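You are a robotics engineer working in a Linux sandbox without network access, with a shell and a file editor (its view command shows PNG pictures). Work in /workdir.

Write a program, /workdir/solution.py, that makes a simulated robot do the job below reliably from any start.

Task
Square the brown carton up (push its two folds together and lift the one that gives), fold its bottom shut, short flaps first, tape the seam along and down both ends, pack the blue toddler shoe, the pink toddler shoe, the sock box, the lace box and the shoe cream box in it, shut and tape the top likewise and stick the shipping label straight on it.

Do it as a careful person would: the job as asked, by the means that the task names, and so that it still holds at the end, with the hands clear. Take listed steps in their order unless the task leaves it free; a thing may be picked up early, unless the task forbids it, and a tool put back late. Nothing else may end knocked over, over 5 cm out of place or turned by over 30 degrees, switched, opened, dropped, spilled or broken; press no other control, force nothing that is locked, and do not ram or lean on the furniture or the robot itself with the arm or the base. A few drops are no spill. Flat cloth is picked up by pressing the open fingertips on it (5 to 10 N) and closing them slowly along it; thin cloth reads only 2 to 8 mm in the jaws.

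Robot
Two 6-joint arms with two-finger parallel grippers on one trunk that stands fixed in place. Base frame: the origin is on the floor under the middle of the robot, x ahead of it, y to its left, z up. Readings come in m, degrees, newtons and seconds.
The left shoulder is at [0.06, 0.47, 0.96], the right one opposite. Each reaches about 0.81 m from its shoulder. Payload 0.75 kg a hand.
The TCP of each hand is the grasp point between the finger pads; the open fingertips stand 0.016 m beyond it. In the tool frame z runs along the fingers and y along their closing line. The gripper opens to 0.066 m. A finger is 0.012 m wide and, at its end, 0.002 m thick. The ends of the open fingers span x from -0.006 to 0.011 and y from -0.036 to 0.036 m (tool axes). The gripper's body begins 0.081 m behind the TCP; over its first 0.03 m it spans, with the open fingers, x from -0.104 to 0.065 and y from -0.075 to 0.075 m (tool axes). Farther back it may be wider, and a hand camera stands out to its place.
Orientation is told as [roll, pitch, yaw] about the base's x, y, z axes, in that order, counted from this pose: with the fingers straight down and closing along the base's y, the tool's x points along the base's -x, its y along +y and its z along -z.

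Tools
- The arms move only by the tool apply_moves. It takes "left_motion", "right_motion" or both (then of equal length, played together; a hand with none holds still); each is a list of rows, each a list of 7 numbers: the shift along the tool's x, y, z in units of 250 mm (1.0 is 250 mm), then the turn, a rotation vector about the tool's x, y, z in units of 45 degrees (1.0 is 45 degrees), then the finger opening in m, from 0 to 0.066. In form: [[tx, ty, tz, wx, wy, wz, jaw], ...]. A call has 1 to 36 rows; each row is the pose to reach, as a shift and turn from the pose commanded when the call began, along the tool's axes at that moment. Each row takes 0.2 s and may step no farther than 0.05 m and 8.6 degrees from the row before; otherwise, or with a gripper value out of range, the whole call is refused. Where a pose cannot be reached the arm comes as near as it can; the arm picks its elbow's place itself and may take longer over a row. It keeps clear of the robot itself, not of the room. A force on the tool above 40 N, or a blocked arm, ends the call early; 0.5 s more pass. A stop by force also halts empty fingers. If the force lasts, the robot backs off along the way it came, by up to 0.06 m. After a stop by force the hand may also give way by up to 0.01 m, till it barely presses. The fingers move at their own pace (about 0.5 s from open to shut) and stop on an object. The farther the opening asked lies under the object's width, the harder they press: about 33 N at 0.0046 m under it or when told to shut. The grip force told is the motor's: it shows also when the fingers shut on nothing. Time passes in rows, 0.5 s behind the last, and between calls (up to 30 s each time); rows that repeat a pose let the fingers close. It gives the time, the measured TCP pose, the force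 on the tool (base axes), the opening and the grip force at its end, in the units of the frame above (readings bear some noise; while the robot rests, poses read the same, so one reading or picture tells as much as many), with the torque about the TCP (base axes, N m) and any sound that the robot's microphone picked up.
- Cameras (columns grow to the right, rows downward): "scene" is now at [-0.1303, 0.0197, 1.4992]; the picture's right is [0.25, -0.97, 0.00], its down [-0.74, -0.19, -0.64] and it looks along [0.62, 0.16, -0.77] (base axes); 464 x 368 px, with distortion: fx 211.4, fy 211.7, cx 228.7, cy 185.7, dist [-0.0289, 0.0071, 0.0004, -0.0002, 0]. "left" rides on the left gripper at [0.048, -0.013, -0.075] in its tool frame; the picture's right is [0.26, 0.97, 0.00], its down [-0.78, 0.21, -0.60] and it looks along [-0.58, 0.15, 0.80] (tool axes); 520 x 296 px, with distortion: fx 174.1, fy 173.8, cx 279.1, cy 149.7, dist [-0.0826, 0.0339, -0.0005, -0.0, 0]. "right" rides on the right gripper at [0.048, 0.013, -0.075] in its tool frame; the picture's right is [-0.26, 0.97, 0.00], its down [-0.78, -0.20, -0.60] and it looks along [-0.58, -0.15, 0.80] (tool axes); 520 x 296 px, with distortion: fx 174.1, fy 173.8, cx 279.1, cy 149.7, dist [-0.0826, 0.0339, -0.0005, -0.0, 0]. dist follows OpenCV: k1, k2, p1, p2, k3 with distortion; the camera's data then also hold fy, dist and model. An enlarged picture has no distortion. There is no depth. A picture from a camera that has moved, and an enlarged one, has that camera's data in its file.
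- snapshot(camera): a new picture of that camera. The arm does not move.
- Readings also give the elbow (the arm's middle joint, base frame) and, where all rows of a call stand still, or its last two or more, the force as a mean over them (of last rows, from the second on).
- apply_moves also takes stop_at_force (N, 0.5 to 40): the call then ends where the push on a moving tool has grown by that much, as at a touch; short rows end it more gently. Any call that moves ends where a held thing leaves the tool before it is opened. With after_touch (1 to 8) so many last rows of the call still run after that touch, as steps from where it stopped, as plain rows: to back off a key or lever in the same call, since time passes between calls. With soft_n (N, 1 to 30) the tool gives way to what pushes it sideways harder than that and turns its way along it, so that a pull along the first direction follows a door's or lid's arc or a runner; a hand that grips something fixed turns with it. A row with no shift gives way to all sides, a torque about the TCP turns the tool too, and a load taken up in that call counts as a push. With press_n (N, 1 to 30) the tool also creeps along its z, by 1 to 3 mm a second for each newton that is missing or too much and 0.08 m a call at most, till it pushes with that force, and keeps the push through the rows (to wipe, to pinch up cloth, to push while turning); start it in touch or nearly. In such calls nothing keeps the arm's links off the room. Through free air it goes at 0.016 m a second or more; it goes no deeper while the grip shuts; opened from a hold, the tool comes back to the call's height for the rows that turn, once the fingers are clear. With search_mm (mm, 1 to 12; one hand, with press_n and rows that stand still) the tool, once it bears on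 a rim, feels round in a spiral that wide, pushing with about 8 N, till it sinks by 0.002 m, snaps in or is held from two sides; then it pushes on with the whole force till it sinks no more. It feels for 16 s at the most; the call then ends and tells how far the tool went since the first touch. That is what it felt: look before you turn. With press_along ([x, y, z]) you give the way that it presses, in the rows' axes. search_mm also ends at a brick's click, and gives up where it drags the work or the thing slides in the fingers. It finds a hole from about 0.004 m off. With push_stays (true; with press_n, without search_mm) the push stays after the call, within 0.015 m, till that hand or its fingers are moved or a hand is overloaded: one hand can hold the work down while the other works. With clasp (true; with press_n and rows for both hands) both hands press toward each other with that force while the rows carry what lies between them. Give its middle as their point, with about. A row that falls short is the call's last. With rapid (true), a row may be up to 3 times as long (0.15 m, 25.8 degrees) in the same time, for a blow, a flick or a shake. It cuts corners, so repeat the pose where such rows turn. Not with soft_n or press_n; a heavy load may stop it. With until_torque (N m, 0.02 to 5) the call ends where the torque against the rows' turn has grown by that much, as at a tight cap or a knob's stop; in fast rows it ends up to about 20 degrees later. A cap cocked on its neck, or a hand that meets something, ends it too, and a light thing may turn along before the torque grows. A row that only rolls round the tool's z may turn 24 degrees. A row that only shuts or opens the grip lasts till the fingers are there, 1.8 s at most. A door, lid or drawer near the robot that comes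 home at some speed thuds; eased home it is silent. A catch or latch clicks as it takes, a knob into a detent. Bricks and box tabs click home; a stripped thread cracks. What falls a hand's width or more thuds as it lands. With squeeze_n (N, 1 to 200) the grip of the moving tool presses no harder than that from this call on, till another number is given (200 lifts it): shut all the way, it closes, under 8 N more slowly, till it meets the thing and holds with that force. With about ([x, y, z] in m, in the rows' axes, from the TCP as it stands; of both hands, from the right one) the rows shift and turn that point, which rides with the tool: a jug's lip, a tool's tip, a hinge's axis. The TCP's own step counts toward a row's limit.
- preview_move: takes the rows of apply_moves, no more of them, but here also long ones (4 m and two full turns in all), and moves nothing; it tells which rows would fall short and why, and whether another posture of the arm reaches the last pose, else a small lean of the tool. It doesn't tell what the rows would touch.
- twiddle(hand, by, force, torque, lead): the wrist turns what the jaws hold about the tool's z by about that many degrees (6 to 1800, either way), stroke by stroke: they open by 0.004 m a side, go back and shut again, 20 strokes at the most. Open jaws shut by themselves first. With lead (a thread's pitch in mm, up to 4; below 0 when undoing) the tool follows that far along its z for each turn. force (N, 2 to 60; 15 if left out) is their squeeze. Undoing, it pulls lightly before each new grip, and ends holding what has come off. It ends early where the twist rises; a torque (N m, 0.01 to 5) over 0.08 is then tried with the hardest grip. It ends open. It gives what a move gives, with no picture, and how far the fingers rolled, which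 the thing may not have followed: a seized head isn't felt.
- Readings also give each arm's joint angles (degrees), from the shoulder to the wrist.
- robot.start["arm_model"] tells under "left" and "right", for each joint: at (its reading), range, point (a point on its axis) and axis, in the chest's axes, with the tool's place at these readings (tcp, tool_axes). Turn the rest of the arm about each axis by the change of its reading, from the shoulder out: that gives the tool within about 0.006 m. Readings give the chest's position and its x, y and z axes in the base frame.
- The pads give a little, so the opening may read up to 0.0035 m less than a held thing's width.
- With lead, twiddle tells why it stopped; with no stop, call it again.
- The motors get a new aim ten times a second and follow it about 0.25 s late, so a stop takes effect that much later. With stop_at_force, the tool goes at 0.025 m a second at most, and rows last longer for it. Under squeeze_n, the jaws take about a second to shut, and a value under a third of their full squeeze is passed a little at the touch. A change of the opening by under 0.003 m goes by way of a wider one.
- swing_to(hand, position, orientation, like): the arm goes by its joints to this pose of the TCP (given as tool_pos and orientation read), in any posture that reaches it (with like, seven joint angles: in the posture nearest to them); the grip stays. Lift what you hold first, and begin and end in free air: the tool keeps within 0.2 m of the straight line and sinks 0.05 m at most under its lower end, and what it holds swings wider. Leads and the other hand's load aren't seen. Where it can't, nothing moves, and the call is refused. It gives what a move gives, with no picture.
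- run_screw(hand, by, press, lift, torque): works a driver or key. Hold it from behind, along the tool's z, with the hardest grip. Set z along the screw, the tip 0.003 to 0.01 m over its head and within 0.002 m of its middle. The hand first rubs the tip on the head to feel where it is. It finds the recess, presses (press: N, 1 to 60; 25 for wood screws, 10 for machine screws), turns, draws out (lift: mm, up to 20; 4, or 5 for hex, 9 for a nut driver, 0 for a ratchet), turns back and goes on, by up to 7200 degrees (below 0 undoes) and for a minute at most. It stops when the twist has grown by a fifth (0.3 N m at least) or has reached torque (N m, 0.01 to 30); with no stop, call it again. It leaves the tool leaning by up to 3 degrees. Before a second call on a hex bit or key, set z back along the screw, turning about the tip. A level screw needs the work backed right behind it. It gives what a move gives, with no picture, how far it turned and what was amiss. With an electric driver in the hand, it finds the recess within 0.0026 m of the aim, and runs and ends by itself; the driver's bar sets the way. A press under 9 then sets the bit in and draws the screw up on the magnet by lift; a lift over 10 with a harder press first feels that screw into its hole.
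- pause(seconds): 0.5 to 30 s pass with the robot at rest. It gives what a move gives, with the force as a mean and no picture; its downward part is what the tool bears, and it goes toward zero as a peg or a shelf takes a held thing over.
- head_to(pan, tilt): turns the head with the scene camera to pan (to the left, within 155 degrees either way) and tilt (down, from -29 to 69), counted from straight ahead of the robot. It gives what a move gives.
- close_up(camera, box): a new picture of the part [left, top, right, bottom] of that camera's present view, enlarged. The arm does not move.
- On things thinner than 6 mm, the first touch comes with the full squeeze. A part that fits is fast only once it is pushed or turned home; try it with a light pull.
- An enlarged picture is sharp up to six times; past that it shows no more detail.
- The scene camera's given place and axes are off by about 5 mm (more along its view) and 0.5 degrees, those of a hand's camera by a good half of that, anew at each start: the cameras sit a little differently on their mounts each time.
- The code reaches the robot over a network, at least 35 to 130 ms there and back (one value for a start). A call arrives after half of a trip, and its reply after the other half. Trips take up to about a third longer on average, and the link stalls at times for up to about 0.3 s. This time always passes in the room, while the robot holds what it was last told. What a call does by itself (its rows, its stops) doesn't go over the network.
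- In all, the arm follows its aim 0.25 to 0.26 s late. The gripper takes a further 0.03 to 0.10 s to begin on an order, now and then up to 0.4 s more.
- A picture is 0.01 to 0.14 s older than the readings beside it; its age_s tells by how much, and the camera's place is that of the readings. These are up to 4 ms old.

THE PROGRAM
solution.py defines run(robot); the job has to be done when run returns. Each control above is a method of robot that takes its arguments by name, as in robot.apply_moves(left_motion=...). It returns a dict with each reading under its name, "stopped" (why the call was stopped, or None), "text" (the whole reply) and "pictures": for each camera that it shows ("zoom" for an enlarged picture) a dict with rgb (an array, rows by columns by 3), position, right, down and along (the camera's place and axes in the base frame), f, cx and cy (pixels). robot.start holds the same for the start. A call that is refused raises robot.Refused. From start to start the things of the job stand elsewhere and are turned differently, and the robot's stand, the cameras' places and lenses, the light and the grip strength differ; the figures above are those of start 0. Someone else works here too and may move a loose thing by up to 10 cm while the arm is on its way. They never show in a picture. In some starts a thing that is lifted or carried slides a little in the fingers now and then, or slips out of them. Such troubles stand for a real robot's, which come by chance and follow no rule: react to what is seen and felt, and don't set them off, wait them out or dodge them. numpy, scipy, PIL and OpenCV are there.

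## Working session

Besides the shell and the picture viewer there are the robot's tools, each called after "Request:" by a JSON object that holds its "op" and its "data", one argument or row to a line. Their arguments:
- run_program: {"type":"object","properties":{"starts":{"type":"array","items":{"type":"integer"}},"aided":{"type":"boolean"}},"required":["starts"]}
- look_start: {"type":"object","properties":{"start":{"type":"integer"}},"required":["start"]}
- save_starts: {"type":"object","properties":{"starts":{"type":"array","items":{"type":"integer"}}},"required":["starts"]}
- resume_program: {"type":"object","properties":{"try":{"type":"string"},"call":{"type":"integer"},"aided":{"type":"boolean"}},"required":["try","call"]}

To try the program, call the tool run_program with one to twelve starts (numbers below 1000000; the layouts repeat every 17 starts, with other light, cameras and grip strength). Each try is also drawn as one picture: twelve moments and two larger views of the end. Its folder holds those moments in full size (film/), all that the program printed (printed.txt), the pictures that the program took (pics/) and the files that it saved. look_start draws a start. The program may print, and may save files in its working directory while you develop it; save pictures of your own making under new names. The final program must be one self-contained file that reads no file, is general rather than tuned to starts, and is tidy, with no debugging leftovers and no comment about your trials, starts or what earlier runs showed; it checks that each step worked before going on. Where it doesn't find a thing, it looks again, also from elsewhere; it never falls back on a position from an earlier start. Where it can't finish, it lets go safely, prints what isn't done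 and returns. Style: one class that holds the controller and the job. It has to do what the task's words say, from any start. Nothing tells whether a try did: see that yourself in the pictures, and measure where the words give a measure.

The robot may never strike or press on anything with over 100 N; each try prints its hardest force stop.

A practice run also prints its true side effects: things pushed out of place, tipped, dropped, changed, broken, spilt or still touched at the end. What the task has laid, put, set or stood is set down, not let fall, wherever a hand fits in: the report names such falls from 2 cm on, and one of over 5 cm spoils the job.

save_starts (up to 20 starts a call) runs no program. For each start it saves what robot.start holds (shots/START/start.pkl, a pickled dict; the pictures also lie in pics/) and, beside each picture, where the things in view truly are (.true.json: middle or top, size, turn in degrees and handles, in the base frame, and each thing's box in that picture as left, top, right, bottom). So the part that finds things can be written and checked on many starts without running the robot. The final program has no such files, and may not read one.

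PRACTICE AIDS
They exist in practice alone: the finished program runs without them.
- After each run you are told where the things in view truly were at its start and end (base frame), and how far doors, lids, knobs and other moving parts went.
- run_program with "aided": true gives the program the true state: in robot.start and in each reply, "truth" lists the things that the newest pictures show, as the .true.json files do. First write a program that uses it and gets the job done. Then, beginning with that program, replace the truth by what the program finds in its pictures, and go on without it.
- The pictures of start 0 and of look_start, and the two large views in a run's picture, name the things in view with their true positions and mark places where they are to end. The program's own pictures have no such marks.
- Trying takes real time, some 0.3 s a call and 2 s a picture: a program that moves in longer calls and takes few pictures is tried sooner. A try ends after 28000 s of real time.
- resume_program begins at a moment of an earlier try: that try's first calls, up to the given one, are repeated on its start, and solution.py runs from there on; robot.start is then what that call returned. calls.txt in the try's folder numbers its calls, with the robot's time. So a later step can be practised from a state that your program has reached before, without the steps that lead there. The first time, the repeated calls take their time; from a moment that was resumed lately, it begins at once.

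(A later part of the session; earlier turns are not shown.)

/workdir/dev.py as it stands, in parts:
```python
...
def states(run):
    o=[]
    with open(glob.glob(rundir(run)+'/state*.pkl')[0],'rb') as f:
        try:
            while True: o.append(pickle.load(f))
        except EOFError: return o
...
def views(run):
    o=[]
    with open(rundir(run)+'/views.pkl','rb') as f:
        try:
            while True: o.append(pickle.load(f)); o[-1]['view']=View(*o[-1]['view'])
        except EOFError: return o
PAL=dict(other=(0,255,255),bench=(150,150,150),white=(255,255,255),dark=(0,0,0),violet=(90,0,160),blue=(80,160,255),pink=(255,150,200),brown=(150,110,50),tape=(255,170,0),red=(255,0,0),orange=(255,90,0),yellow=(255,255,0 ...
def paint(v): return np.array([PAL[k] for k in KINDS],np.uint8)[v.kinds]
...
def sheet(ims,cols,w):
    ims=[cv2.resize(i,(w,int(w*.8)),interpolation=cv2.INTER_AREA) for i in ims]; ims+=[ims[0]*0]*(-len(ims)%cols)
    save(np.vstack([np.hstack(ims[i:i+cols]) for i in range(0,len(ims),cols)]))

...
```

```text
truly, at the start (base frame, m): blue toddler shoe middle [0.499, -0.211, 0.781], turned 2.0 degrees; brown carton inside top [0.295, 0.211, 0.828], turned -85.0 degrees; pink toddler shoe middle [0.491, -0.3, 0.781], turned 4.0 degrees; sock box middle [0.32, -0.298, 0.756], turned 142.0 degrees; lace box middle [0.56, -0.055, 0.752], turned -84.0 degrees; shoe cream box middle [0.395, -0.426, 0.757], turned 134.0 degrees; shipping label middle [0.7, 0.3, 0.815], turned -104.0 degrees; brown carton back bottom flap middle [0.261, 0.037, 0.752], turned to 0.0 degrees (shut 90.0, open 0.0); brown carton front bottom flap middle [0.246, 0.206, 0.742], turned to 0.0 degrees (shut 90.0, open 0.0); brown carton back wall middle [0.359, 0.046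, 0.752], turned to 178.0 degrees (shut 90.0, open 0.0); brown carton left bottom flap middle [0.246, 0.247, 0.749], turned to 0.0 degrees (shut 90.0, open 0.0); brown carton left wall middle [0.341, 0.255, 0.749], turned to 2.0 degrees (shut 90.0, open 0.0); brown carton back top flap middle [0.458, 0.055, 0.752], turned to 0.0 degrees (shut 90.0, open 0.0); brown carton front top flap middle [0.443, 0.224, 0.742], turned to 0.0 degrees (shut 90.0, open 0.0); brown carton left top flap middle [0.435, 0.263, 0.749], turned to 0.0 degrees (shut 90.0, open 0.0)
truly, at the end (base frame, m): blue toddler shoe middle [0.498, -0.226, 0.781], turned -11.0 degrees; brown carton inside top [0.295, 0.211, 0.828], turned -85.0 degrees; pink toddler shoe middle [0.488, -0.31, 0.781], turned 0.0 degrees; sock box middle [0.32, -0.298, 0.756], turned 142.0 degrees; lace box middle [0.56, -0.055, 0.752], turned -84.0 degrees; shoe cream box middle [0.395, -0.426, 0.757], turned 134.0 degrees; shipping label middle [0.7, 0.3, 0.815], turned -104.0 degrees
truly, parts that move: brown carton back bottom flap turns from 90 (shut) to 0 (open) degrees: 0 at the start, 0 to 0 on the way, 0 at the end; brown carton front bottom flap turns from 90 (shut) to 0 (open) degrees: 0 at the start, 0 to 0 on the way, 0 at the end; brown carton back wall turns from 90 (shut) to 0 (open) degrees: 178 at the start, 178 to 178 on the way, 178 at the end; brown carton left bottom flap turns from 90 (shut) to 0 (open) degrees: 0 at the start, 0 to 0 on the way, 0 at the end; brown carton left wall turns from 90 (shut) to 0 (open) degrees: 2 at the start, 2 to 2 on the way, 2 at the end; brown carton back top flap turns from 90 (shut) to 0 (open) degrees: 0 at the start, 0 to 0 on the way, 0 at the end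; brown carton front top flap turns from 90 (shut) to 0 (open) degrees: 0 at the start, 0 to 0 on the way, 0 at the end; brown carton left top flap turns from 90 (shut) to 0 (open) degrees: 0 at the start, 0 to 0 on the way, 0 at the end
END 120

start 106: the program ran to its end; ended at 222 s after 124 calls; force stops 0; side effects: none; picture: runs/125_start106/film.png
truly, at the start (base frame, m): blue toddler shoe middle [0.416, -0.082, 0.781], turned -149.0 degrees; brown carton inside top [0.324, 0.287, 0.828], turned -113.0 degrees; pink toddler shoe middle [0.489, -0.31, 0.781], turned -71.0 degrees; sock box middle [0.259, -0.183, 0.756], turned -18.0 degrees; lace box middle [0.389, -0.217, 0.752], turned -165.0 degrees; shoe cream box middle [0.235, -0.375, 0.757], turned -68.0 degrees; shipping label middle [0.583, 0.336, 0.815], turned -102.0 degrees; brown carton back wall middle [0.303, 0.112, 0.752], turned to 178.0 degrees (shut 90.0, open 0.0); brown carton back top flap middle [0.393, 0.073, 0.752], turned to 0.0 degrees (shut 90.0, open 0.0); brown carton left wall middle [0.386, 0.305, 0.749], turned to 2.0 degrees (shut 90.0, open 0.0); brown carton left bottom flap middle [0.299, 0.342, 0.749], turned to 0.0 degrees (shut 90.0, open 0.0); brown carton front bottom flap middle [0.279, 0.307, 0.742], turned to 0.0 degrees (shut 90.0, open 0.0); brown carton back bottom flap middle [0.212, 0.151, 0.752], turned to 0.0 degrees (shut 90.0, open 0.0); brown carton left top flap middle [0.473, 0.267, 0.749], turned to 0.0 degrees (shut 90.0, open 0.0); brown carton front top flap middle [0.461, 0.229, 0.742], turned to 0.0 degrees (shut 90.0, open 0.0); label feeder middle [0.608, 0.33, 0.777], turned -102.0 degrees
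truly, at the end (base frame, m): blue toddler shoe middle [0.512, -0.131, 0.781], turned -135.0 degrees; brown carton inside top [0.324, 0.287, 0.828], turned -113.0 degrees; pink toddler shoe middle [0.477, -0.296, 0.781], turned -63.0 degrees; sock box middle [0.259, -0.183, 0.756], turned -18.0 degrees; lace box middle [0.389, -0.217, 0.752], turned -165.0 degrees; shoe cream box middle [0.235, -0.375, 0.757], turned -68.0 degrees; shipping label middle [0.583, 0.336, 0.815], turned -102.0 degrees
truly, parts that move: brown carton back wall turns from 90 (shut) to 0 (open) degrees: 178 at the start, 178 to 178 on the way, 178 at the end; brown carton back top flap turns from 90 (shut) to 0 (open) degrees: 0 at the start, 0 to 0 on the way, 0 at the end; brown carton left wall turns from 90 (shut) to 0 (open) degrees: 2 at the start, 2 to 2 on the way, 2 at the end; brown carton left bottom flap turns from 90 (shut) to 0 (open) degrees: 0 at the start, 0 to 0 on the way, 0 at the end; brown carton front bottom flap turns from 90 (shut) to 0 (open) degrees: 0 at the start, 0 to 0 on the way, 0 at the end; brown carton back bottom flap turns from 90 (shut) to 0 (open) degrees: 0 at the start, 0 to 0 on the way, 0 at the end; brown carton left top flap turns from 90 (shut) to 0 (open) degrees: 0 at the start, 0 to 0 on the way, 0 at the end; brown carton front top flap turns from 90 (shut) to 0 (open) degrees: 0 at the start, 0 to 0 on the way, 0 at the end
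END 124

start 109: the program ran to its end; ended at 40 s after 32 calls; force stops 0; side effects: none; picture: runs/125_start109/film.png
truly, at the start (base frame, m): blue toddler shoe middle [0.529, -0.207, 0.781], turned 62.0 degrees; brown carton inside top [0.308, 0.236, 0.828], turned -79.0 degrees; pink toddler shoe middle [0.385, -0.258, 0.781], turned 82.0 degrees; sock box middle [0.285, -0.205, 0.756], turned -87.0 degrees; lace box middle [0.354, -0.109, 0.752], turned -67.0 degrees; shoe cream box middle [0.264, -0.335, 0.757], turned -14.0 degrees; shipping label middle [0.653, 0.347, 0.815], turned -121.0 degrees; brown carton left wall middle [0.348, 0.286, 0.749], turned to 2.0 degrees (shut 90.0, open 0.0); brown carton left bottom flap middle [0.255, 0.267, 0.749], turned to 0.0 degrees (shut 90.0, open 0.0); brown carton back bottom flap middle [0.293, 0.06, 0.752], turned to 0.0 degrees (shut 90.0, open 0.0); brown carton left top flap middle [0.441, 0.304, 0.749], turned to 0.0 degrees (shut 90.0, open 0.0); brown carton front bottom flap middle [0.259, 0.227, 0.742], turned to 0.0 degrees (shut 90.0, open 0.0); brown carton front top flap middle [0.453, 0.266, 0.742], turned to 0.0 degrees (shut 90.0, open 0.0); brown carton back wall middle [0.39, 0.08, 0.752], turned to 178.0 degrees (shut 90.0, open 0.0); brown carton back top flap middle [0.487, 0.099, 0.752], turned to 0.0 degrees (shut 90.0, open 0.0); carton leaflet middle [0.713, -0.015, 0.873], turned -88.0 degrees
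truly, at the end (base frame, m): blue toddler shoe middle [0.529, -0.207, 0.781], turned 62.0 degrees; brown carton inside top [0.308, 0.236, 0.828], turned -79.0 degrees; pink toddler shoe middle [0.385, -0.258, 0.781], turned 82.0 degrees; sock box middle [0.285, -0.205, 0.756], turned -87.0 degrees; lace box middle [0.354, -0.109, 0.752], turned -67.0 degrees; shoe cream box middle [0.264, -0.335, 0.757], turned -14.0 degrees; shipping label middle [0.653, 0.347, 0.815], turned -121.0 degrees
truly, parts that move: brown carton left wall turns from 90 (shut) to 0 (open) degrees: 2 at the start, 2 to 2 on the way, 2 at the end; brown carton left bottom flap turns from 90 (shut) to 0 (open) degrees: 0 at the start, 0 to 0 on the way, 0 at the end; brown carton back bottom flap turns from 90 (shut) to 0 (open) degrees: 0 at the start, 0 to 0 on the way, 0 at the end; brown carton left top flap turns from 90 (shut) to 0 (open) degrees: 0 at the start, 0 to 0 on the way, 0 at the end; brown carton front bottom flap turns from 90 (shut) to 0 (open) degrees: 0 at the start, 0 to 0 on the way, 0 at the end; brown carton front top flap turns from 90 (shut) to 0 (open) degrees: 0 at the start, 0 to 0 on the way, 0 at the end; brown carton back wall turns from 90 (shut) to 0 (open) degrees: 178 at the start, 178 to 178 on the way, 178 at the end; brown carton back top flap turns from 90 (shut) to 0 (open) degrees: 0 at the start, 0 to 0 on the way, 0 at the end
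ERR RuntimeError('the blue shoe is nowhere to be seen') ['<l 32

start 119: the program ran to its end; ended at 167 s after 97 calls; force stops 0; side effects: pk shoe pink was dropped, not set down; blue toddler shoe was let fall 3 cm into its place; pink toddler shoe was let fall 7 cm into its place; picture: runs/125_start119/film.png
truly, at the start (base frame, m): blue toddler shoe middle [0.463, 0.081, 0.781], turned 6.0 degrees; brown carton inside top [0.348, 0.396, 0.828], turned -81.0 degrees; pink toddler shoe middle [0.462, -0.056, 0.781], turned 153.0 degrees; sock box middle [0.281, -0.082, 0.756], turned -96.0 degrees; lace box middle [0.292, 0.024, 0.752], turned -105.0 degrees; shoe cream box middle [0.337, -0.174, 0.757], turned -76.0 degrees; shipping label middle [0.694, 0.45, 0.815], turned -61.0 degrees; brown carton front bottom flap middle [0.3, 0.389, 0.742], turned to 0.0 degrees (shut 90.0, open 0.0); brown carton left bottom flap middle [0.298, 0.429, 0.749], turned to 0.0 degrees (shut 90.0, open 0.0); brown carton back bottom flap middle [0.325, 0.221, 0.752], turned to 0.0 degrees (shut 90.0, open 0.0); brown carton left wall middle [0.391, 0.443, 0.749], turned to 2.0 degrees (shut 90.0, open 0.0); brown carton back wall middle [0.423, 0.236, 0.752], turned to 178.0 degrees (shut 90.0, open 0.0); brown carton left top flap middle [0.485, 0.458, 0.749], turned to 0.0 degrees (shut 90.0, open 0.0); brown carton front top flap middle [0.495, 0.419, 0.742], turned to 0.0 degrees (shut 90.0, open 0.0); brown carton back top flap middle [0.521, 0.251, 0.752], turned to 0.0 degrees (shut 90.0, open 0.0)
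truly, at the end (base frame, m): blue toddler shoe middle [0.447, 0.107, 0.788], turned 28.0 degrees; brown carton inside top [0.348, 0.394, 0.833], turned -81.0 degrees; pink toddler shoe middle [0.478, -0.104, 0.781], turned 148.0 degrees; sock box middle [0.281, -0.082, 0.756], turned -96.0 degrees; lace box middle [0.292, 0.024, 0.752], turned -105.0 degrees; shoe cream box middle [0.337, -0.174, 0.757], turned -76.0 degrees; shipping label middle [0.694, 0.45, 0.815], turned -61.0 degrees
truly, parts that move: brown carton front bottom flap turns from 90 (shut) to 0 (open) degrees: 0 at the start, -0.1 to 0 on the way, -0.1 at the end; brown carton left bottom flap turns from 90 (shut) to 0 (open) degrees: 0 at the start, 0 to 0 on the way, 0 at the end; brown carton back bottom flap turns from 90 (shut) to 0 (open) degrees: 0 at the start, -0.7 to 0 on the way, -0.7 at the end; brown carton left wall turns from 90 (shut) to 0 (open) degrees: 2 at the start, 2 to 2 on the way, 2 at the end; brown carton back wall turns from 90 (shut) to 0 (open) degrees: 178 at the start, 178 to 178 on the way, 178 at the end; brown carton left top flap turns from 90 (shut) to 0 (open) degrees: 0 at the start, 0 to 0 on the way, 0 at the end; brown carton front top flap turns from 90 (shut) to 0 (open) degrees: 0 at the start, 0 to 0 on the way, -0 at the end; brown carton back top flap turns from 90 (shut) to 0 (open) degrees: 0 at the start, 0 to 0.1 on the way, 0.1 at the end
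END 97

start 110: the program ran to its end; ended at 39 s after 30 calls; force stops 0; side effects: none; picture: runs/125_start110/film.png
truly, at the start (base frame, m): blue toddler shoe middle [0.275, -0.291, 0.781], turned 180.0 degrees; brown carton inside top [0.421, 0.277, 0.828], turned -100.0 degrees; pink toddler shoe middle [0.538, -0.223, 0.781], turned -116.0 degrees; sock box middle [0.354, -0.202, 0.756], turned 101.0 degrees; lace box middle [0.338, -0.096, 0.752], turned -157.0 degrees; shoe cream box middle [0.44, -0.072, 0.757], turned 133.0 degrees; shipping label middle [0.697, 0.328, 0.815], turned -101.0 degrees; brown carton right bottom flap middle [0.341, 0.077, 0.745], turned to -0.0 degrees (shut 90.0, open 0.0); brown carton right wall middle [0.435, 0.061, 0.745], turned to 2.0 degrees (shut 90.0, open 0.0); brown carton back bottom flap middle [0.344, 0.117, 0.752], turned to 0.0 degrees (shut 90.0, open 0.0); brown carton back wall middle [0.441, 0.101, 0.752], turned to 178.0 degrees (shut 90.0, open 0.0); brown carton left bottom flap middle [0.383, 0.324, 0.749], turned to 0.0 degrees (shut 90.0, open 0.0); brown carton front bottom flap middle [0.372, 0.285, 0.742], turned to 0.0 degrees (shut 90.0, open 0.0); brown carton back top flap middle [0.539, 0.084, 0.752], turned to 0.0 degrees (shut 90.0, open 0.0); brown carton left wall middle [0.476, 0.308, 0.749], turned to 2.0 degrees (shut 90.0, open 0.0); brown carton left top flap middle [0.57, 0.292, 0.749], turned to 0.0 degrees (shut 90.0, open 0.0)
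truly, at the end (base frame, m): blue toddler shoe middle [0.275, -0.291, 0.781], turned 180.0 degrees; brown carton inside top [0.421, 0.277, 0.828], turned -100.0 degrees; pink toddler shoe middle [0.538, -0.223, 0.781], turned -116.0 degrees; sock box middle [0.354, -0.202, 0.756], turned 101.0 degrees; lace box middle [0.338, -0.096, 0.752], turned -157.0 degrees; shoe cream box middle [0.44, -0.072, 0.757], turned 133.0 degrees; shipping label middle [0.697, 0.328, 0.815], turned -101.0 degrees
truly, parts that move: brown carton right bottom flap turns from 90 (shut) to 0 (open) degrees: -0 at the start, -0 to -0 on the way, -0 at the end; brown carton right wall turns from 90 (shut) to 0 (open) degrees: 2 at the start, 2 to 2 on the way, 2 at the end; brown carton back bottom flap turns from 90 (shut) to 0 (open) degrees: 0 at the start, 0 to 0 on the way, 0 at the end; brown carton back wall turns from 90 (shut) to 0 (open) degrees: 178 at the start, 178 to 178 on the way, 178 at the end; brown carton left bottom flap turns from 90 (shut) to 0 (open) degrees: 0 at the start, 0 to 0 on the way, 0 at the end; brown carton front bottom flap turns from 90 (shut) to 0 (open) degrees: 0 at the start, 0 to 0 on the way, 0 at the end; brown carton back top flap turns from 90 (shut) to 0 (open) degrees: 0 at the start, 0 to 0 on the way, 0 at the end; brown carton left wall turns from 90 (shut) to 0 (open) degrees: 2 at the start, 2 to 2 on the way, 2 at the end
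ERR RuntimeError('the tape gun is nowhere to be seen') ['<la 30

start 114: the program ran to its end; ended at 64 s after 40 calls; force stops 0; side effects: pk gun is still touched; picture: runs/125_start114/film.png
truly, at the start (base frame, m): blue toddler shoe middle [0.465, -0.113, 0.781], turned -20.0 degrees; brown carton inside top [0.474, 0.224, 0.828], turned -96.0 degrees; pink toddler shoe middle [0.575, -0.229, 0.781], turned -9.0 degrees; sock box middle [0.344, -0.234, 0.756], turned -98.0 degrees; lace box middle [0.505, -0.342, 0.752], turned -143.0 degrees; shoe cream box middle [0.369, -0.321, 0.757], turned -152.0 degrees; shipping label middle [0.759, 0.303, 0.815], turned -58.0 degrees; brown carton back bottom flap middle [0.409, 0.06, 0.752], turned to 0.0 degrees (shut 90.0, open 0.0); brown carton front bottom flap middle [0.425, 0.229, 0.742], turned to 0.0 degrees (shut 90.0, open 0.0); brown carton left bottom flap middle [0.433, 0.268, 0.749], turned to 0.0 degrees (shut 90.0, open 0.0); brown carton back wall middle [0.507, 0.05, 0.752], turned to 178.0 degrees (shut 90.0, open 0.0); brown carton left wall middle [0.528, 0.259, 0.749], turned to 2.0 degrees (shut 90.0, open 0.0); brown carton back top flap middle [0.606, 0.041, 0.752], turned to 0.0 degrees (shut 90.0, open 0.0); brown carton front top flap middle [0.622, 0.21, 0.742], turned to 0.0 degrees (shut 90.0, open 0.0); brown carton left top flap middle [0.622, 0.25, 0.749], turned to 0.0 degrees (shut 90.0, open 0.0)
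truly, at the end (base frame, m): brown carton middle [0.524, 0.219, 0.742], turned -96.0 degrees; blue toddler shoe middle [0.465, -0.113, 0.781], turned -20.0 degrees; brown carton inside top [0.474, 0.224, 0.828], turned -96.0 degrees; pink toddler shoe middle [0.575, -0.229, 0.781], turned -9.0 degrees; sock box middle [0.344, -0.234, 0.756], turned -98.0 degrees; lace box middle [0.505, -0.342, 0.752], turned -143.0 degrees; shoe cream box middle [0.369, -0.321, 0.757], turned -152.0 degrees; shipping label middle [0.759, 0.303, 0.815], turned -58.0 degrees; red tape gun middle [0.437, 0.502, 0.94], turned 32.0 degrees; brown carton left bottom flap middle [0.433, 0.268, 0.749], turned to 0.0 degrees (shut 90.0, open 0.0); brown carton left wall middle [0.528, 0.259, 0.749], turned to 2.0 degrees (shut 90.0, open 0.0); brown carton front bottom flap middle [0.425, 0.229, 0.742], turned to 0.0 degrees (shut 90.0, open 0.0); brown carton left top flap middle [0.622, 0.25, 0.749], turned to 0.0 degrees (shut 90.0, open 0.0); brown carton front top flap middle [0.622, 0.21, 0.742], turned to 0.0 degrees (shut 90.0, open 0.0); label feeder middle [0.781, 0.317, 0.777], turned -58.0 degrees
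truly, parts that move: brown carton back bottom flap turns from 90 (shut) to 0 (open) degrees: 0 at the start, 0 to 0 on the way, 0 at the end; brown carton front bottom flap turns from 90 (shut) to 0 (open) degrees: 0 at the start, 0 to 0 on the way, 0 at the end; brown carton left bottom flap turns from 90 (shut) to 0 (open) degrees: 0 at the start, 0 to 0 on the way, 0 at the end; brown carton back wall turns from 90 (shut) to 0 (open) degrees: 178 at the start, 178 to 178 on the way, 178 at the end; brown carton left wall turns from 90 (shut) to 0 (open) degrees: 2 at the start, 2 to 2 on the way, 2 at the end; brown carton back top flap turns from 90 (shut) to 0 (open) degrees: 0 at the start, 0 to 0 on the way, 0 at the end; brown carton front top flap turns from 90 (shut) to 0 (open) degrees: 0 at the start, 0 to 0 on the way, 0 at the end; brown carton left top flap turns from 90 (shut) to 0 (open) degrees: 0 at the start, 0 to 0 on the way, 0 at the end
ERR RuntimeError('the left arm cannot follow its way') ['<la 40

start 115: the program ran to its end; ended at 65 s after 40 calls; force stops 0; side effects: pk gun is still touched; picture: runs/125_start115/film.png
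truly, at the start (base frame, m): blue toddler shoe middle [0.546, -0.283, 0.781], turned 171.0 degrees; brown carton inside top [0.341, 0.099, 0.828], turned -67.0 degrees; pink toddler shoe middle [0.533, -0.439, 0.781], turned 127.0 degrees; sock box middle [0.329, -0.329, 0.756], turned -112.0 degrees; lace box middle [0.424, -0.226, 0.752], turned 4.0 degrees; shoe cream box middle [0.389, -0.48, 0.757], turned 120.0 degrees; shipping label middle [0.722, 0.225, 0.815], turned -125.0 degrees; brown carton back bottom flap middle [0.362, -0.077, 0.752], turned to 0.0 degrees (shut 90.0, open 0.0); brown carton left bottom flap middle [0.284, 0.119, 0.749], turned to 0.0 degrees (shut 90.0, open 0.0); brown carton left wall middle [0.372, 0.155, 0.749], turned to 2.0 degrees (shut 90.0, open 0.0); brown carton front bottom flap middle [0.296, 0.08, 0.742], turned to 0.0 degrees (shut 90.0, open 0.0); brown carton back wall middle [0.453, -0.038, 0.752], turned to 178.0 degrees (shut 90.0, open 0.0); brown carton left top flap middle [0.459, 0.192, 0.749], turned to 0.0 degrees (shut 90.0, open 0.0); brown carton front top flap middle [0.478, 0.157, 0.742], turned to 0.0 degrees (shut 90.0, open 0.0); brown carton back top flap middle [0.544, 0.0, 0.752], turned to 0.0 degrees (shut 90.0, open 0.0)
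truly, at the end (base frame, m): blue toddler shoe middle [0.546, -0.283, 0.781], turned 171.0 degrees; brown carton inside top [0.341, 0.099, 0.828], turned -67.0 degrees; pink toddler shoe middle [0.533, -0.439, 0.781], turned 127.0 degrees; sock box middle [0.329, -0.329, 0.756], turned -112.0 degrees; lace box middle [0.424, -0.226, 0.752], turned 4.0 degrees; shoe cream box middle [0.389, -0.48, 0.757], turned 120.0 degrees; shipping label middle [0.722, 0.225, 0.815], turned -125.0 degrees; red tape gun middle [0.522, 0.39, 0.941], turned 11.0 degrees; brown carton left top flap middle [0.459, 0.192, 0.749], turned to 0.0 degrees (shut 90.0, open 0.0); brown carton front top flap middle [0.478, 0.157, 0.742], turned to 0.0 degrees (shut 90.0, open 0.0); brown carton left wall middle [0.372, 0.155, 0.749], turned to 2.0 degrees (shut 90.0, open 0.0); label feeder middle [0.743, 0.21, 0.777], turned -125.0 degrees; brown carton left bottom flap middle [0.284, 0.119, 0.749], turned to 0.0 degrees (shut 90.0, open 0.0); brown carton front bottom flap middle [0.296, 0.08, 0.742], turned to 0.0 degrees (shut 90.0, open 0.0); brown carton back top flap middle [0.544, 0.0, 0.752], turned to 0.0 degrees (shut 90.0, open 0.0)
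truly, parts that move: brown carton back bottom flap turns from 90 (shut) to 0 (open) degrees: 0 at the start, 0 to 0 on the way, 0 at the end; brown carton left bottom flap turns from 90 (shut) to 0 (open) degrees: 0 at the start, 0 to 0 on the way, 0 at the end; brown carton left wall turns from 90 (shut) to 0 (open) degrees: 2 at the start, 2 to 2 on the way, 2 at the end; brown carton front bottom flap turns from 90 (shut) to 0 (open) degrees: 0 at the start, 0 to 0 on the way, 0 at the end; brown carton back wall turns from 90 (shut) to 0 (open) degrees: 178 at the start, 178 to 178 on the way, 178 at the end; brown carton left top flap turns from 90 (shut) to 0 (open) degrees: 0 at the start, 0 to 0 on the way, 0 at the end; brown carton front top flap turns from 90 (shut) to 0 (open) degrees: 0 at the start, 0 to 0 on the way, 0 at the end; brown carton back top flap turns from 90 (shut) to 0 (open) degrees: 0 at the start, 0 to 0 on the way, 0 at the end
ERR RuntimeError('the left arm cannot follow its way') ['<la 40

start 118: the program ran to its end; ended at 40 s after 30 calls; force stops 0; side effects: none; picture: runs/125_start118/film.png
truly, at the start (base frame, m): blue toddler shoe middle [0.479, -0.134, 0.781], turned 31.0 degrees; brown carton inside top [0.39, 0.285, 0.828], turned -117.0 degrees; pink toddler shoe middle [0.47, -0.314, 0.781], turned 98.0 degrees; sock box middle [0.345, -0.33, 0.756], turned 39.0 degrees; lace box middle [0.291, -0.104, 0.752], turned 92.0 degrees; shoe cream box middle [0.239, -0.252, 0.757], turned -84.0 degrees; shipping label middle [0.709, 0.279, 0.815], turned -81.0 degrees; brown carton right top flap middle [0.425, 0.033, 0.745], turned to -0.0 degrees (shut 90.0, open 0.0); brown carton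 right wall middle [0.34, 0.075, 0.745], turned to 2.0 degrees (shut 90.0, open 0.0); brown carton back top flap middle [0.446, 0.067, 0.752], turned to 0.0 degrees (shut 90.0, open 0.0); brown carton back wall middle [0.358, 0.111, 0.752], turned to 178.0 degrees (shut 90.0, open 0.0); brown carton back bottom flap middle [0.27, 0.156, 0.752], turned to 0.0 degrees (shut 90.0, open 0.0); brown carton front bottom flap middle [0.346, 0.307, 0.742], turned to 0.0 degrees (shut 90.0, open 0.0); brown carton left bottom flap middle [0.367, 0.342, 0.749], turned to 0.0 degrees (shut 90.0, open 0.0); brown carton left wall middle [0.452, 0.299, 0.749], turned to 2.0 degrees (shut 90.0, open 0.0); carton leaflet middle [0.731, -0.045, 0.873], turned -94.0 degrees
truly, at the end (base frame, m): blue toddler shoe middle [0.479, -0.134, 0.781], turned 31.0 degrees; brown carton inside top [0.39, 0.285, 0.828], turned -117.0 degrees; pink toddler shoe middle [0.47, -0.314, 0.781], turned 98.0 degrees; sock box middle [0.345, -0.33, 0.756], turned 39.0 degrees; lace box middle [0.291, -0.104, 0.752], turned 92.0 degrees; shoe cream box middle [0.239, -0.252, 0.757], turned -84.0 degrees; shipping label middle [0.709, 0.279, 0.815], turned -81.0 degrees
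truly, parts that move: brown carton right top flap turns from 90 (shut) to 0 (open) degrees: -0 at the start, -0 to -0 on the way, -0 at the end; brown carton right wall turns from 90 (shut) to 0 (open) degrees: 2 at the start, 2 to 2 on the way, 2 at the end; brown carton back top flap turns from 90 (shut) to 0 (open) degrees: 0 at the start, 0 to 0 on the way, 0 at the end; brown carton back wall turns from 90 (shut) to 0 (open) degrees: 178 at the start, 178 to 178 on the way, 178 at the end; brown carton back bottom flap turns from 90 (shut) to 0 (open) degrees: 0 at the start, 0 to 0 on the way, 0 at the end; brown carton front bottom flap turns from 90 (shut) to 0 (open) degrees: 0 at the start, 0 to 0 on the way, 0 at the end; brown carton left bottom flap turns from 90 (shut) to 0 (open) degrees: 0 at the start, 0 to 0 on the way, 0 at the end; brown carton left wall turns from 90 (shut) to 0 (open) degrees: 2 at the start, 2 to 2 on the way, 2 at the end
ERR RuntimeError('the tape gun is nowhere to be seen') ['<la 30

start 116: the program ran to its end; ended at 41 s after 25 calls; force stops 0; side effects: pk gun is still touched; picture: runs/125_start116/film.png
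truly, at the start (base frame, m): blue toddler shoe middle [0.444, -0.457, 0.781], turned 1.0 degrees; brown carton inside top [0.405, 0.13, 0.828], turned -90.0 degrees; pink toddler shoe middle [0.594, -0.331, 0.781], turned -108.0 degrees; sock box middle [0.459, -0.301, 0.756], turned 68.0 degrees; lace box middle [0.327, -0.352, 0.752], turned -81.0 degrees; shoe cream box middle [0.485, -0.392, 0.757], turned -89.0 degrees; shipping label middle [0.685, 0.235, 0.815], turned -90.0 degrees; brown carton left bottom flap middle [0.36, 0.17, 0.749], turned to 0.0 degrees (shut 90.0, open 0.0); brown carton back bottom flap middle [0.356, -0.04, 0.752], turned to 0.0 degrees (shut 90.0, open 0.0); brown carton front bottom flap middle [0.356, 0.13, 0.742], turned to 0.0 degrees (shut 90.0, open 0.0); brown carton left wall middle [0.455, 0.17, 0.749], turned to 2.0 degrees (shut 90.0, open 0.0); brown carton back wall middle [0.455, -0.04, 0.752], turned to 178.0 degrees (shut 90.0, open 0.0); brown carton left top flap middle [0.55, 0.17, 0.749], turned to 0.0 degrees (shut 90.0, open 0.0); brown carton front top flap middle [0.554, 0.13, 0.742], turned to 0.0 degrees (shut 90.0, open 0.0); brown carton back top flap middle [0.554, -0.04, 0.752], turned to 0.0 degrees (shut 90.0, open 0.0); red tape gun middle [0.474, 0.409, 0.769], turned 10.0 degrees
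truly, at the end (base frame, m): brown carton middle [0.455, 0.13, 0.742], turned -90.0 degrees; blue toddler shoe middle [0.444, -0.457, 0.781], turned 1.0 degrees; brown carton inside top [0.405, 0.13, 0.828], turned -90.0 degrees; pink toddler shoe middle [0.594, -0.331, 0.781], turned -108.0 degrees; sock box middle [0.459, -0.301, 0.756], turned 68.0 degrees; lace box middle [0.327, -0.352, 0.752], turned -81.0 degrees; shoe cream box middle [0.485, -0.392, 0.757], turned -89.0 degrees; shipping label middle [0.685, 0.235, 0.815], turned -90.0 degrees; red tape gun middle [0.41, 0.393, 0.936], turned 0.0 degrees; brown carton left bottom flap middle [0.36, 0.17, 0.749], turned to 0.0 degrees (shut 90.0, open 0.0); brown carton left wall middle [0.455, 0.17, 0.749], turned to 2.0 degrees (shut 90.0, open 0.0); brown carton front bottom flap middle [0.356, 0.13, 0.742], turned to 0.0 degrees (shut 90.0, open 0.0); brown carton left top flap middle [0.55, 0.17, 0.749], turned to 0.0 degrees (shut 90.0, open 0.0); brown carton front top flap middle [0.554, 0.13, 0.742], turned to 0.0 degrees (shut 90.0, open 0.0); label feeder middle [0.711, 0.235, 0.777], turned -90.0 degrees
truly, parts that move: brown carton left bottom flap turns from 90 (shut) to 0 (open) degrees: 0 at the start, 0 to 0 on the way, 0 at the end; brown carton back bottom flap turns from 90 (shut) to 0 (open) degrees: 0 at the start, 0 to 0 on the way, 0 at the end; brown carton front bottom flap turns from 90 (shut) to 0 (open) degrees: 0 at the start, 0 to 0 on the way, 0 at the end; brown carton left wall turns from 90 (shut) to 0 (open) degrees: 2 at the start, 2 to 2 on the way, 2 at the end; brown carton back wall turns from 90 (shut) to 0 (open) degrees: 178 at the start, 178 to 178 on the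 way, 178 at the end; brown carton left top flap turns from 90 (shut) to 0 (open) degrees: 0 at the start, 0 to 0 on the way, 0 at the end; brown carton front top flap turns from 90 (shut) to 0 (open) degrees: 0 at the start, 0 to 0 on the way, 0 at the end; brown carton back top flap turns from 90 (shut) to 0 (open) degrees: 0 at the start, 0 to 0 on the way, 0 at the end
ERR RuntimeError('the left arm cannot follow its way') ['<la 25
```

```bash
cd /workdir; export OMP_NUM_THREADS=1; for s in 112 106 119; do echo "-- $s"; grep -v glance runs/125_start$s/log.txt | sed 's/tilt90 //; s/ w4[0-9]//g' | cut -c1-130 | tail -$([ $s = 112 ] && echo 4 || echo 13); done; cat > t.py <<'E'
from dev import *
ims=[]
for r,name in (('125_start109','blue shoe'),('125_start110','tape gun')):
    V=views(r); print(states(r)[-1][1]['bench'],states(r)[-1][1]['mount'].round(1))
    v=V[1]['view']; ims+=[v.rgb,paint(v)]
sheet(ims,4,400)
E
sed -i 's/^PAL=dict(/PAL=dict(drab=(190,180,140),/' dev.py; python t.py
```

```text
-- 112
[132] floor [-0.002 -0.002] box[340 154 804] 2 rack2 l0 r0 b0 L e[-3 0 1] F[-4 4 18] R e[5 3 7] F[-5 -7 9]
[142] taken [0 -0.005] box[342 158 804] 3 rack2 l0 f0 L e[2 4 -2] F[-1 15 1] R e[8 -1 5] F[-1 -19 6]
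[144] opened box[335 121 804] 4 rack2 l0 b0 L e[0 -13 1] F[0 -1 -0] R e[-14 15 1] F[0 -0 -3]
ERR RuntimeError('the folds do not give') ['square_up:1167', 'open_folds:1155', 'demand:508']
-- 106
[52] pick blue shoe [517 -129] -134 28 (0, 120, 0)
[62] blue shoe lie [0] [517 -129] -134 true [0.512, -0.13, 0.905] -136.0 1 0.0524
[65] blue shoe lie [0] [517 -129] -134 true [0.403, -0.299, 1.078] 30.0 34 0.0516
 hold [5 2 -0 -1] [0.61 0.1 ]
[78] blue shoe lie [0] [517 -129] -135 true [0.512, -0.131, 0.781] -135.0 0 0.0655
[80] pick pink shoe [493 -313] -70 2 (0, 90, 0)
[95] pink shoe lie [0] [493 -313] -70 true [0.477, -0.297, 0.781] -64.0 0 0.066
[98] pink shoe lie [0] [480 -300] -63 true [0.477, -0.297, 0.781] -64.0 0 0.066
[98] pick pink shoe [480 -300] -63 2 (0, 90, 0)
[108] pink shoe lie [0] [480 -300] -63 true [0.476, -0.297, 0.906] -63.0 1 0.0517
[111] pink shoe lie [0] [480 -300] -63 true [0.41, -0.293, 1.07] 30.0 4 0.0517
 hold [2 -2 -1 1] [0.55 0.1 ]
[124] pink shoe lie [0] [480 -298] -63 true [0.477, -0.296, 0.781] -63.0 0 0.0657
-- 119
[39] blue shoe lie [2] [436 -81] 145 true [0.447, 0.107, 0.788] 28.0 12 0.066
[39] pick blue shoe [436 -81] 145 52 (0, 90, 0)
ERR RuntimeError('the blue shoe is not in the fingers') ['one:9', 'pick:264', 'pick:909', 'demand:508']
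[52] blue shoe lie [2] [436 -81] 145 true [0.447, 0.107, 0.788] 28.0 12 0.0303
[54] pick pink shoe [475 -101] 150 28 (0, 90, 0)
!! 64 heard thud
[68] pink shoe lie [0] [475 -101] 150 true [0.48, -0.103, 0.781] 148.0 0 0.066
[71] pink shoe lie [0] [475 -105] 148 true [0.48, -0.103, 0.781] 148.0 0 0.066
[71] pick pink shoe [475 -105] 148 20 (0, 90, 0)
[81] pink shoe lie [0] [475 -105] 148 true [0.478, -0.106, 0.907] 147.0 0 0.0517
[84] pink shoe lie [0] [475 -105] 148 true [0.416, -0.291, 1.075] 30.0 6 0.0517
 hold [0 2 -3 -2] [0.64 0.07]
[97] pink shoe lie [0] [475 -105] 148 true [0.478, -0.104, 0.781] 148.0 0 0.0656
None [0. 0. 0. 0. 0. 0.]
None [0. 0. 0. 0. 0. 0.]
```

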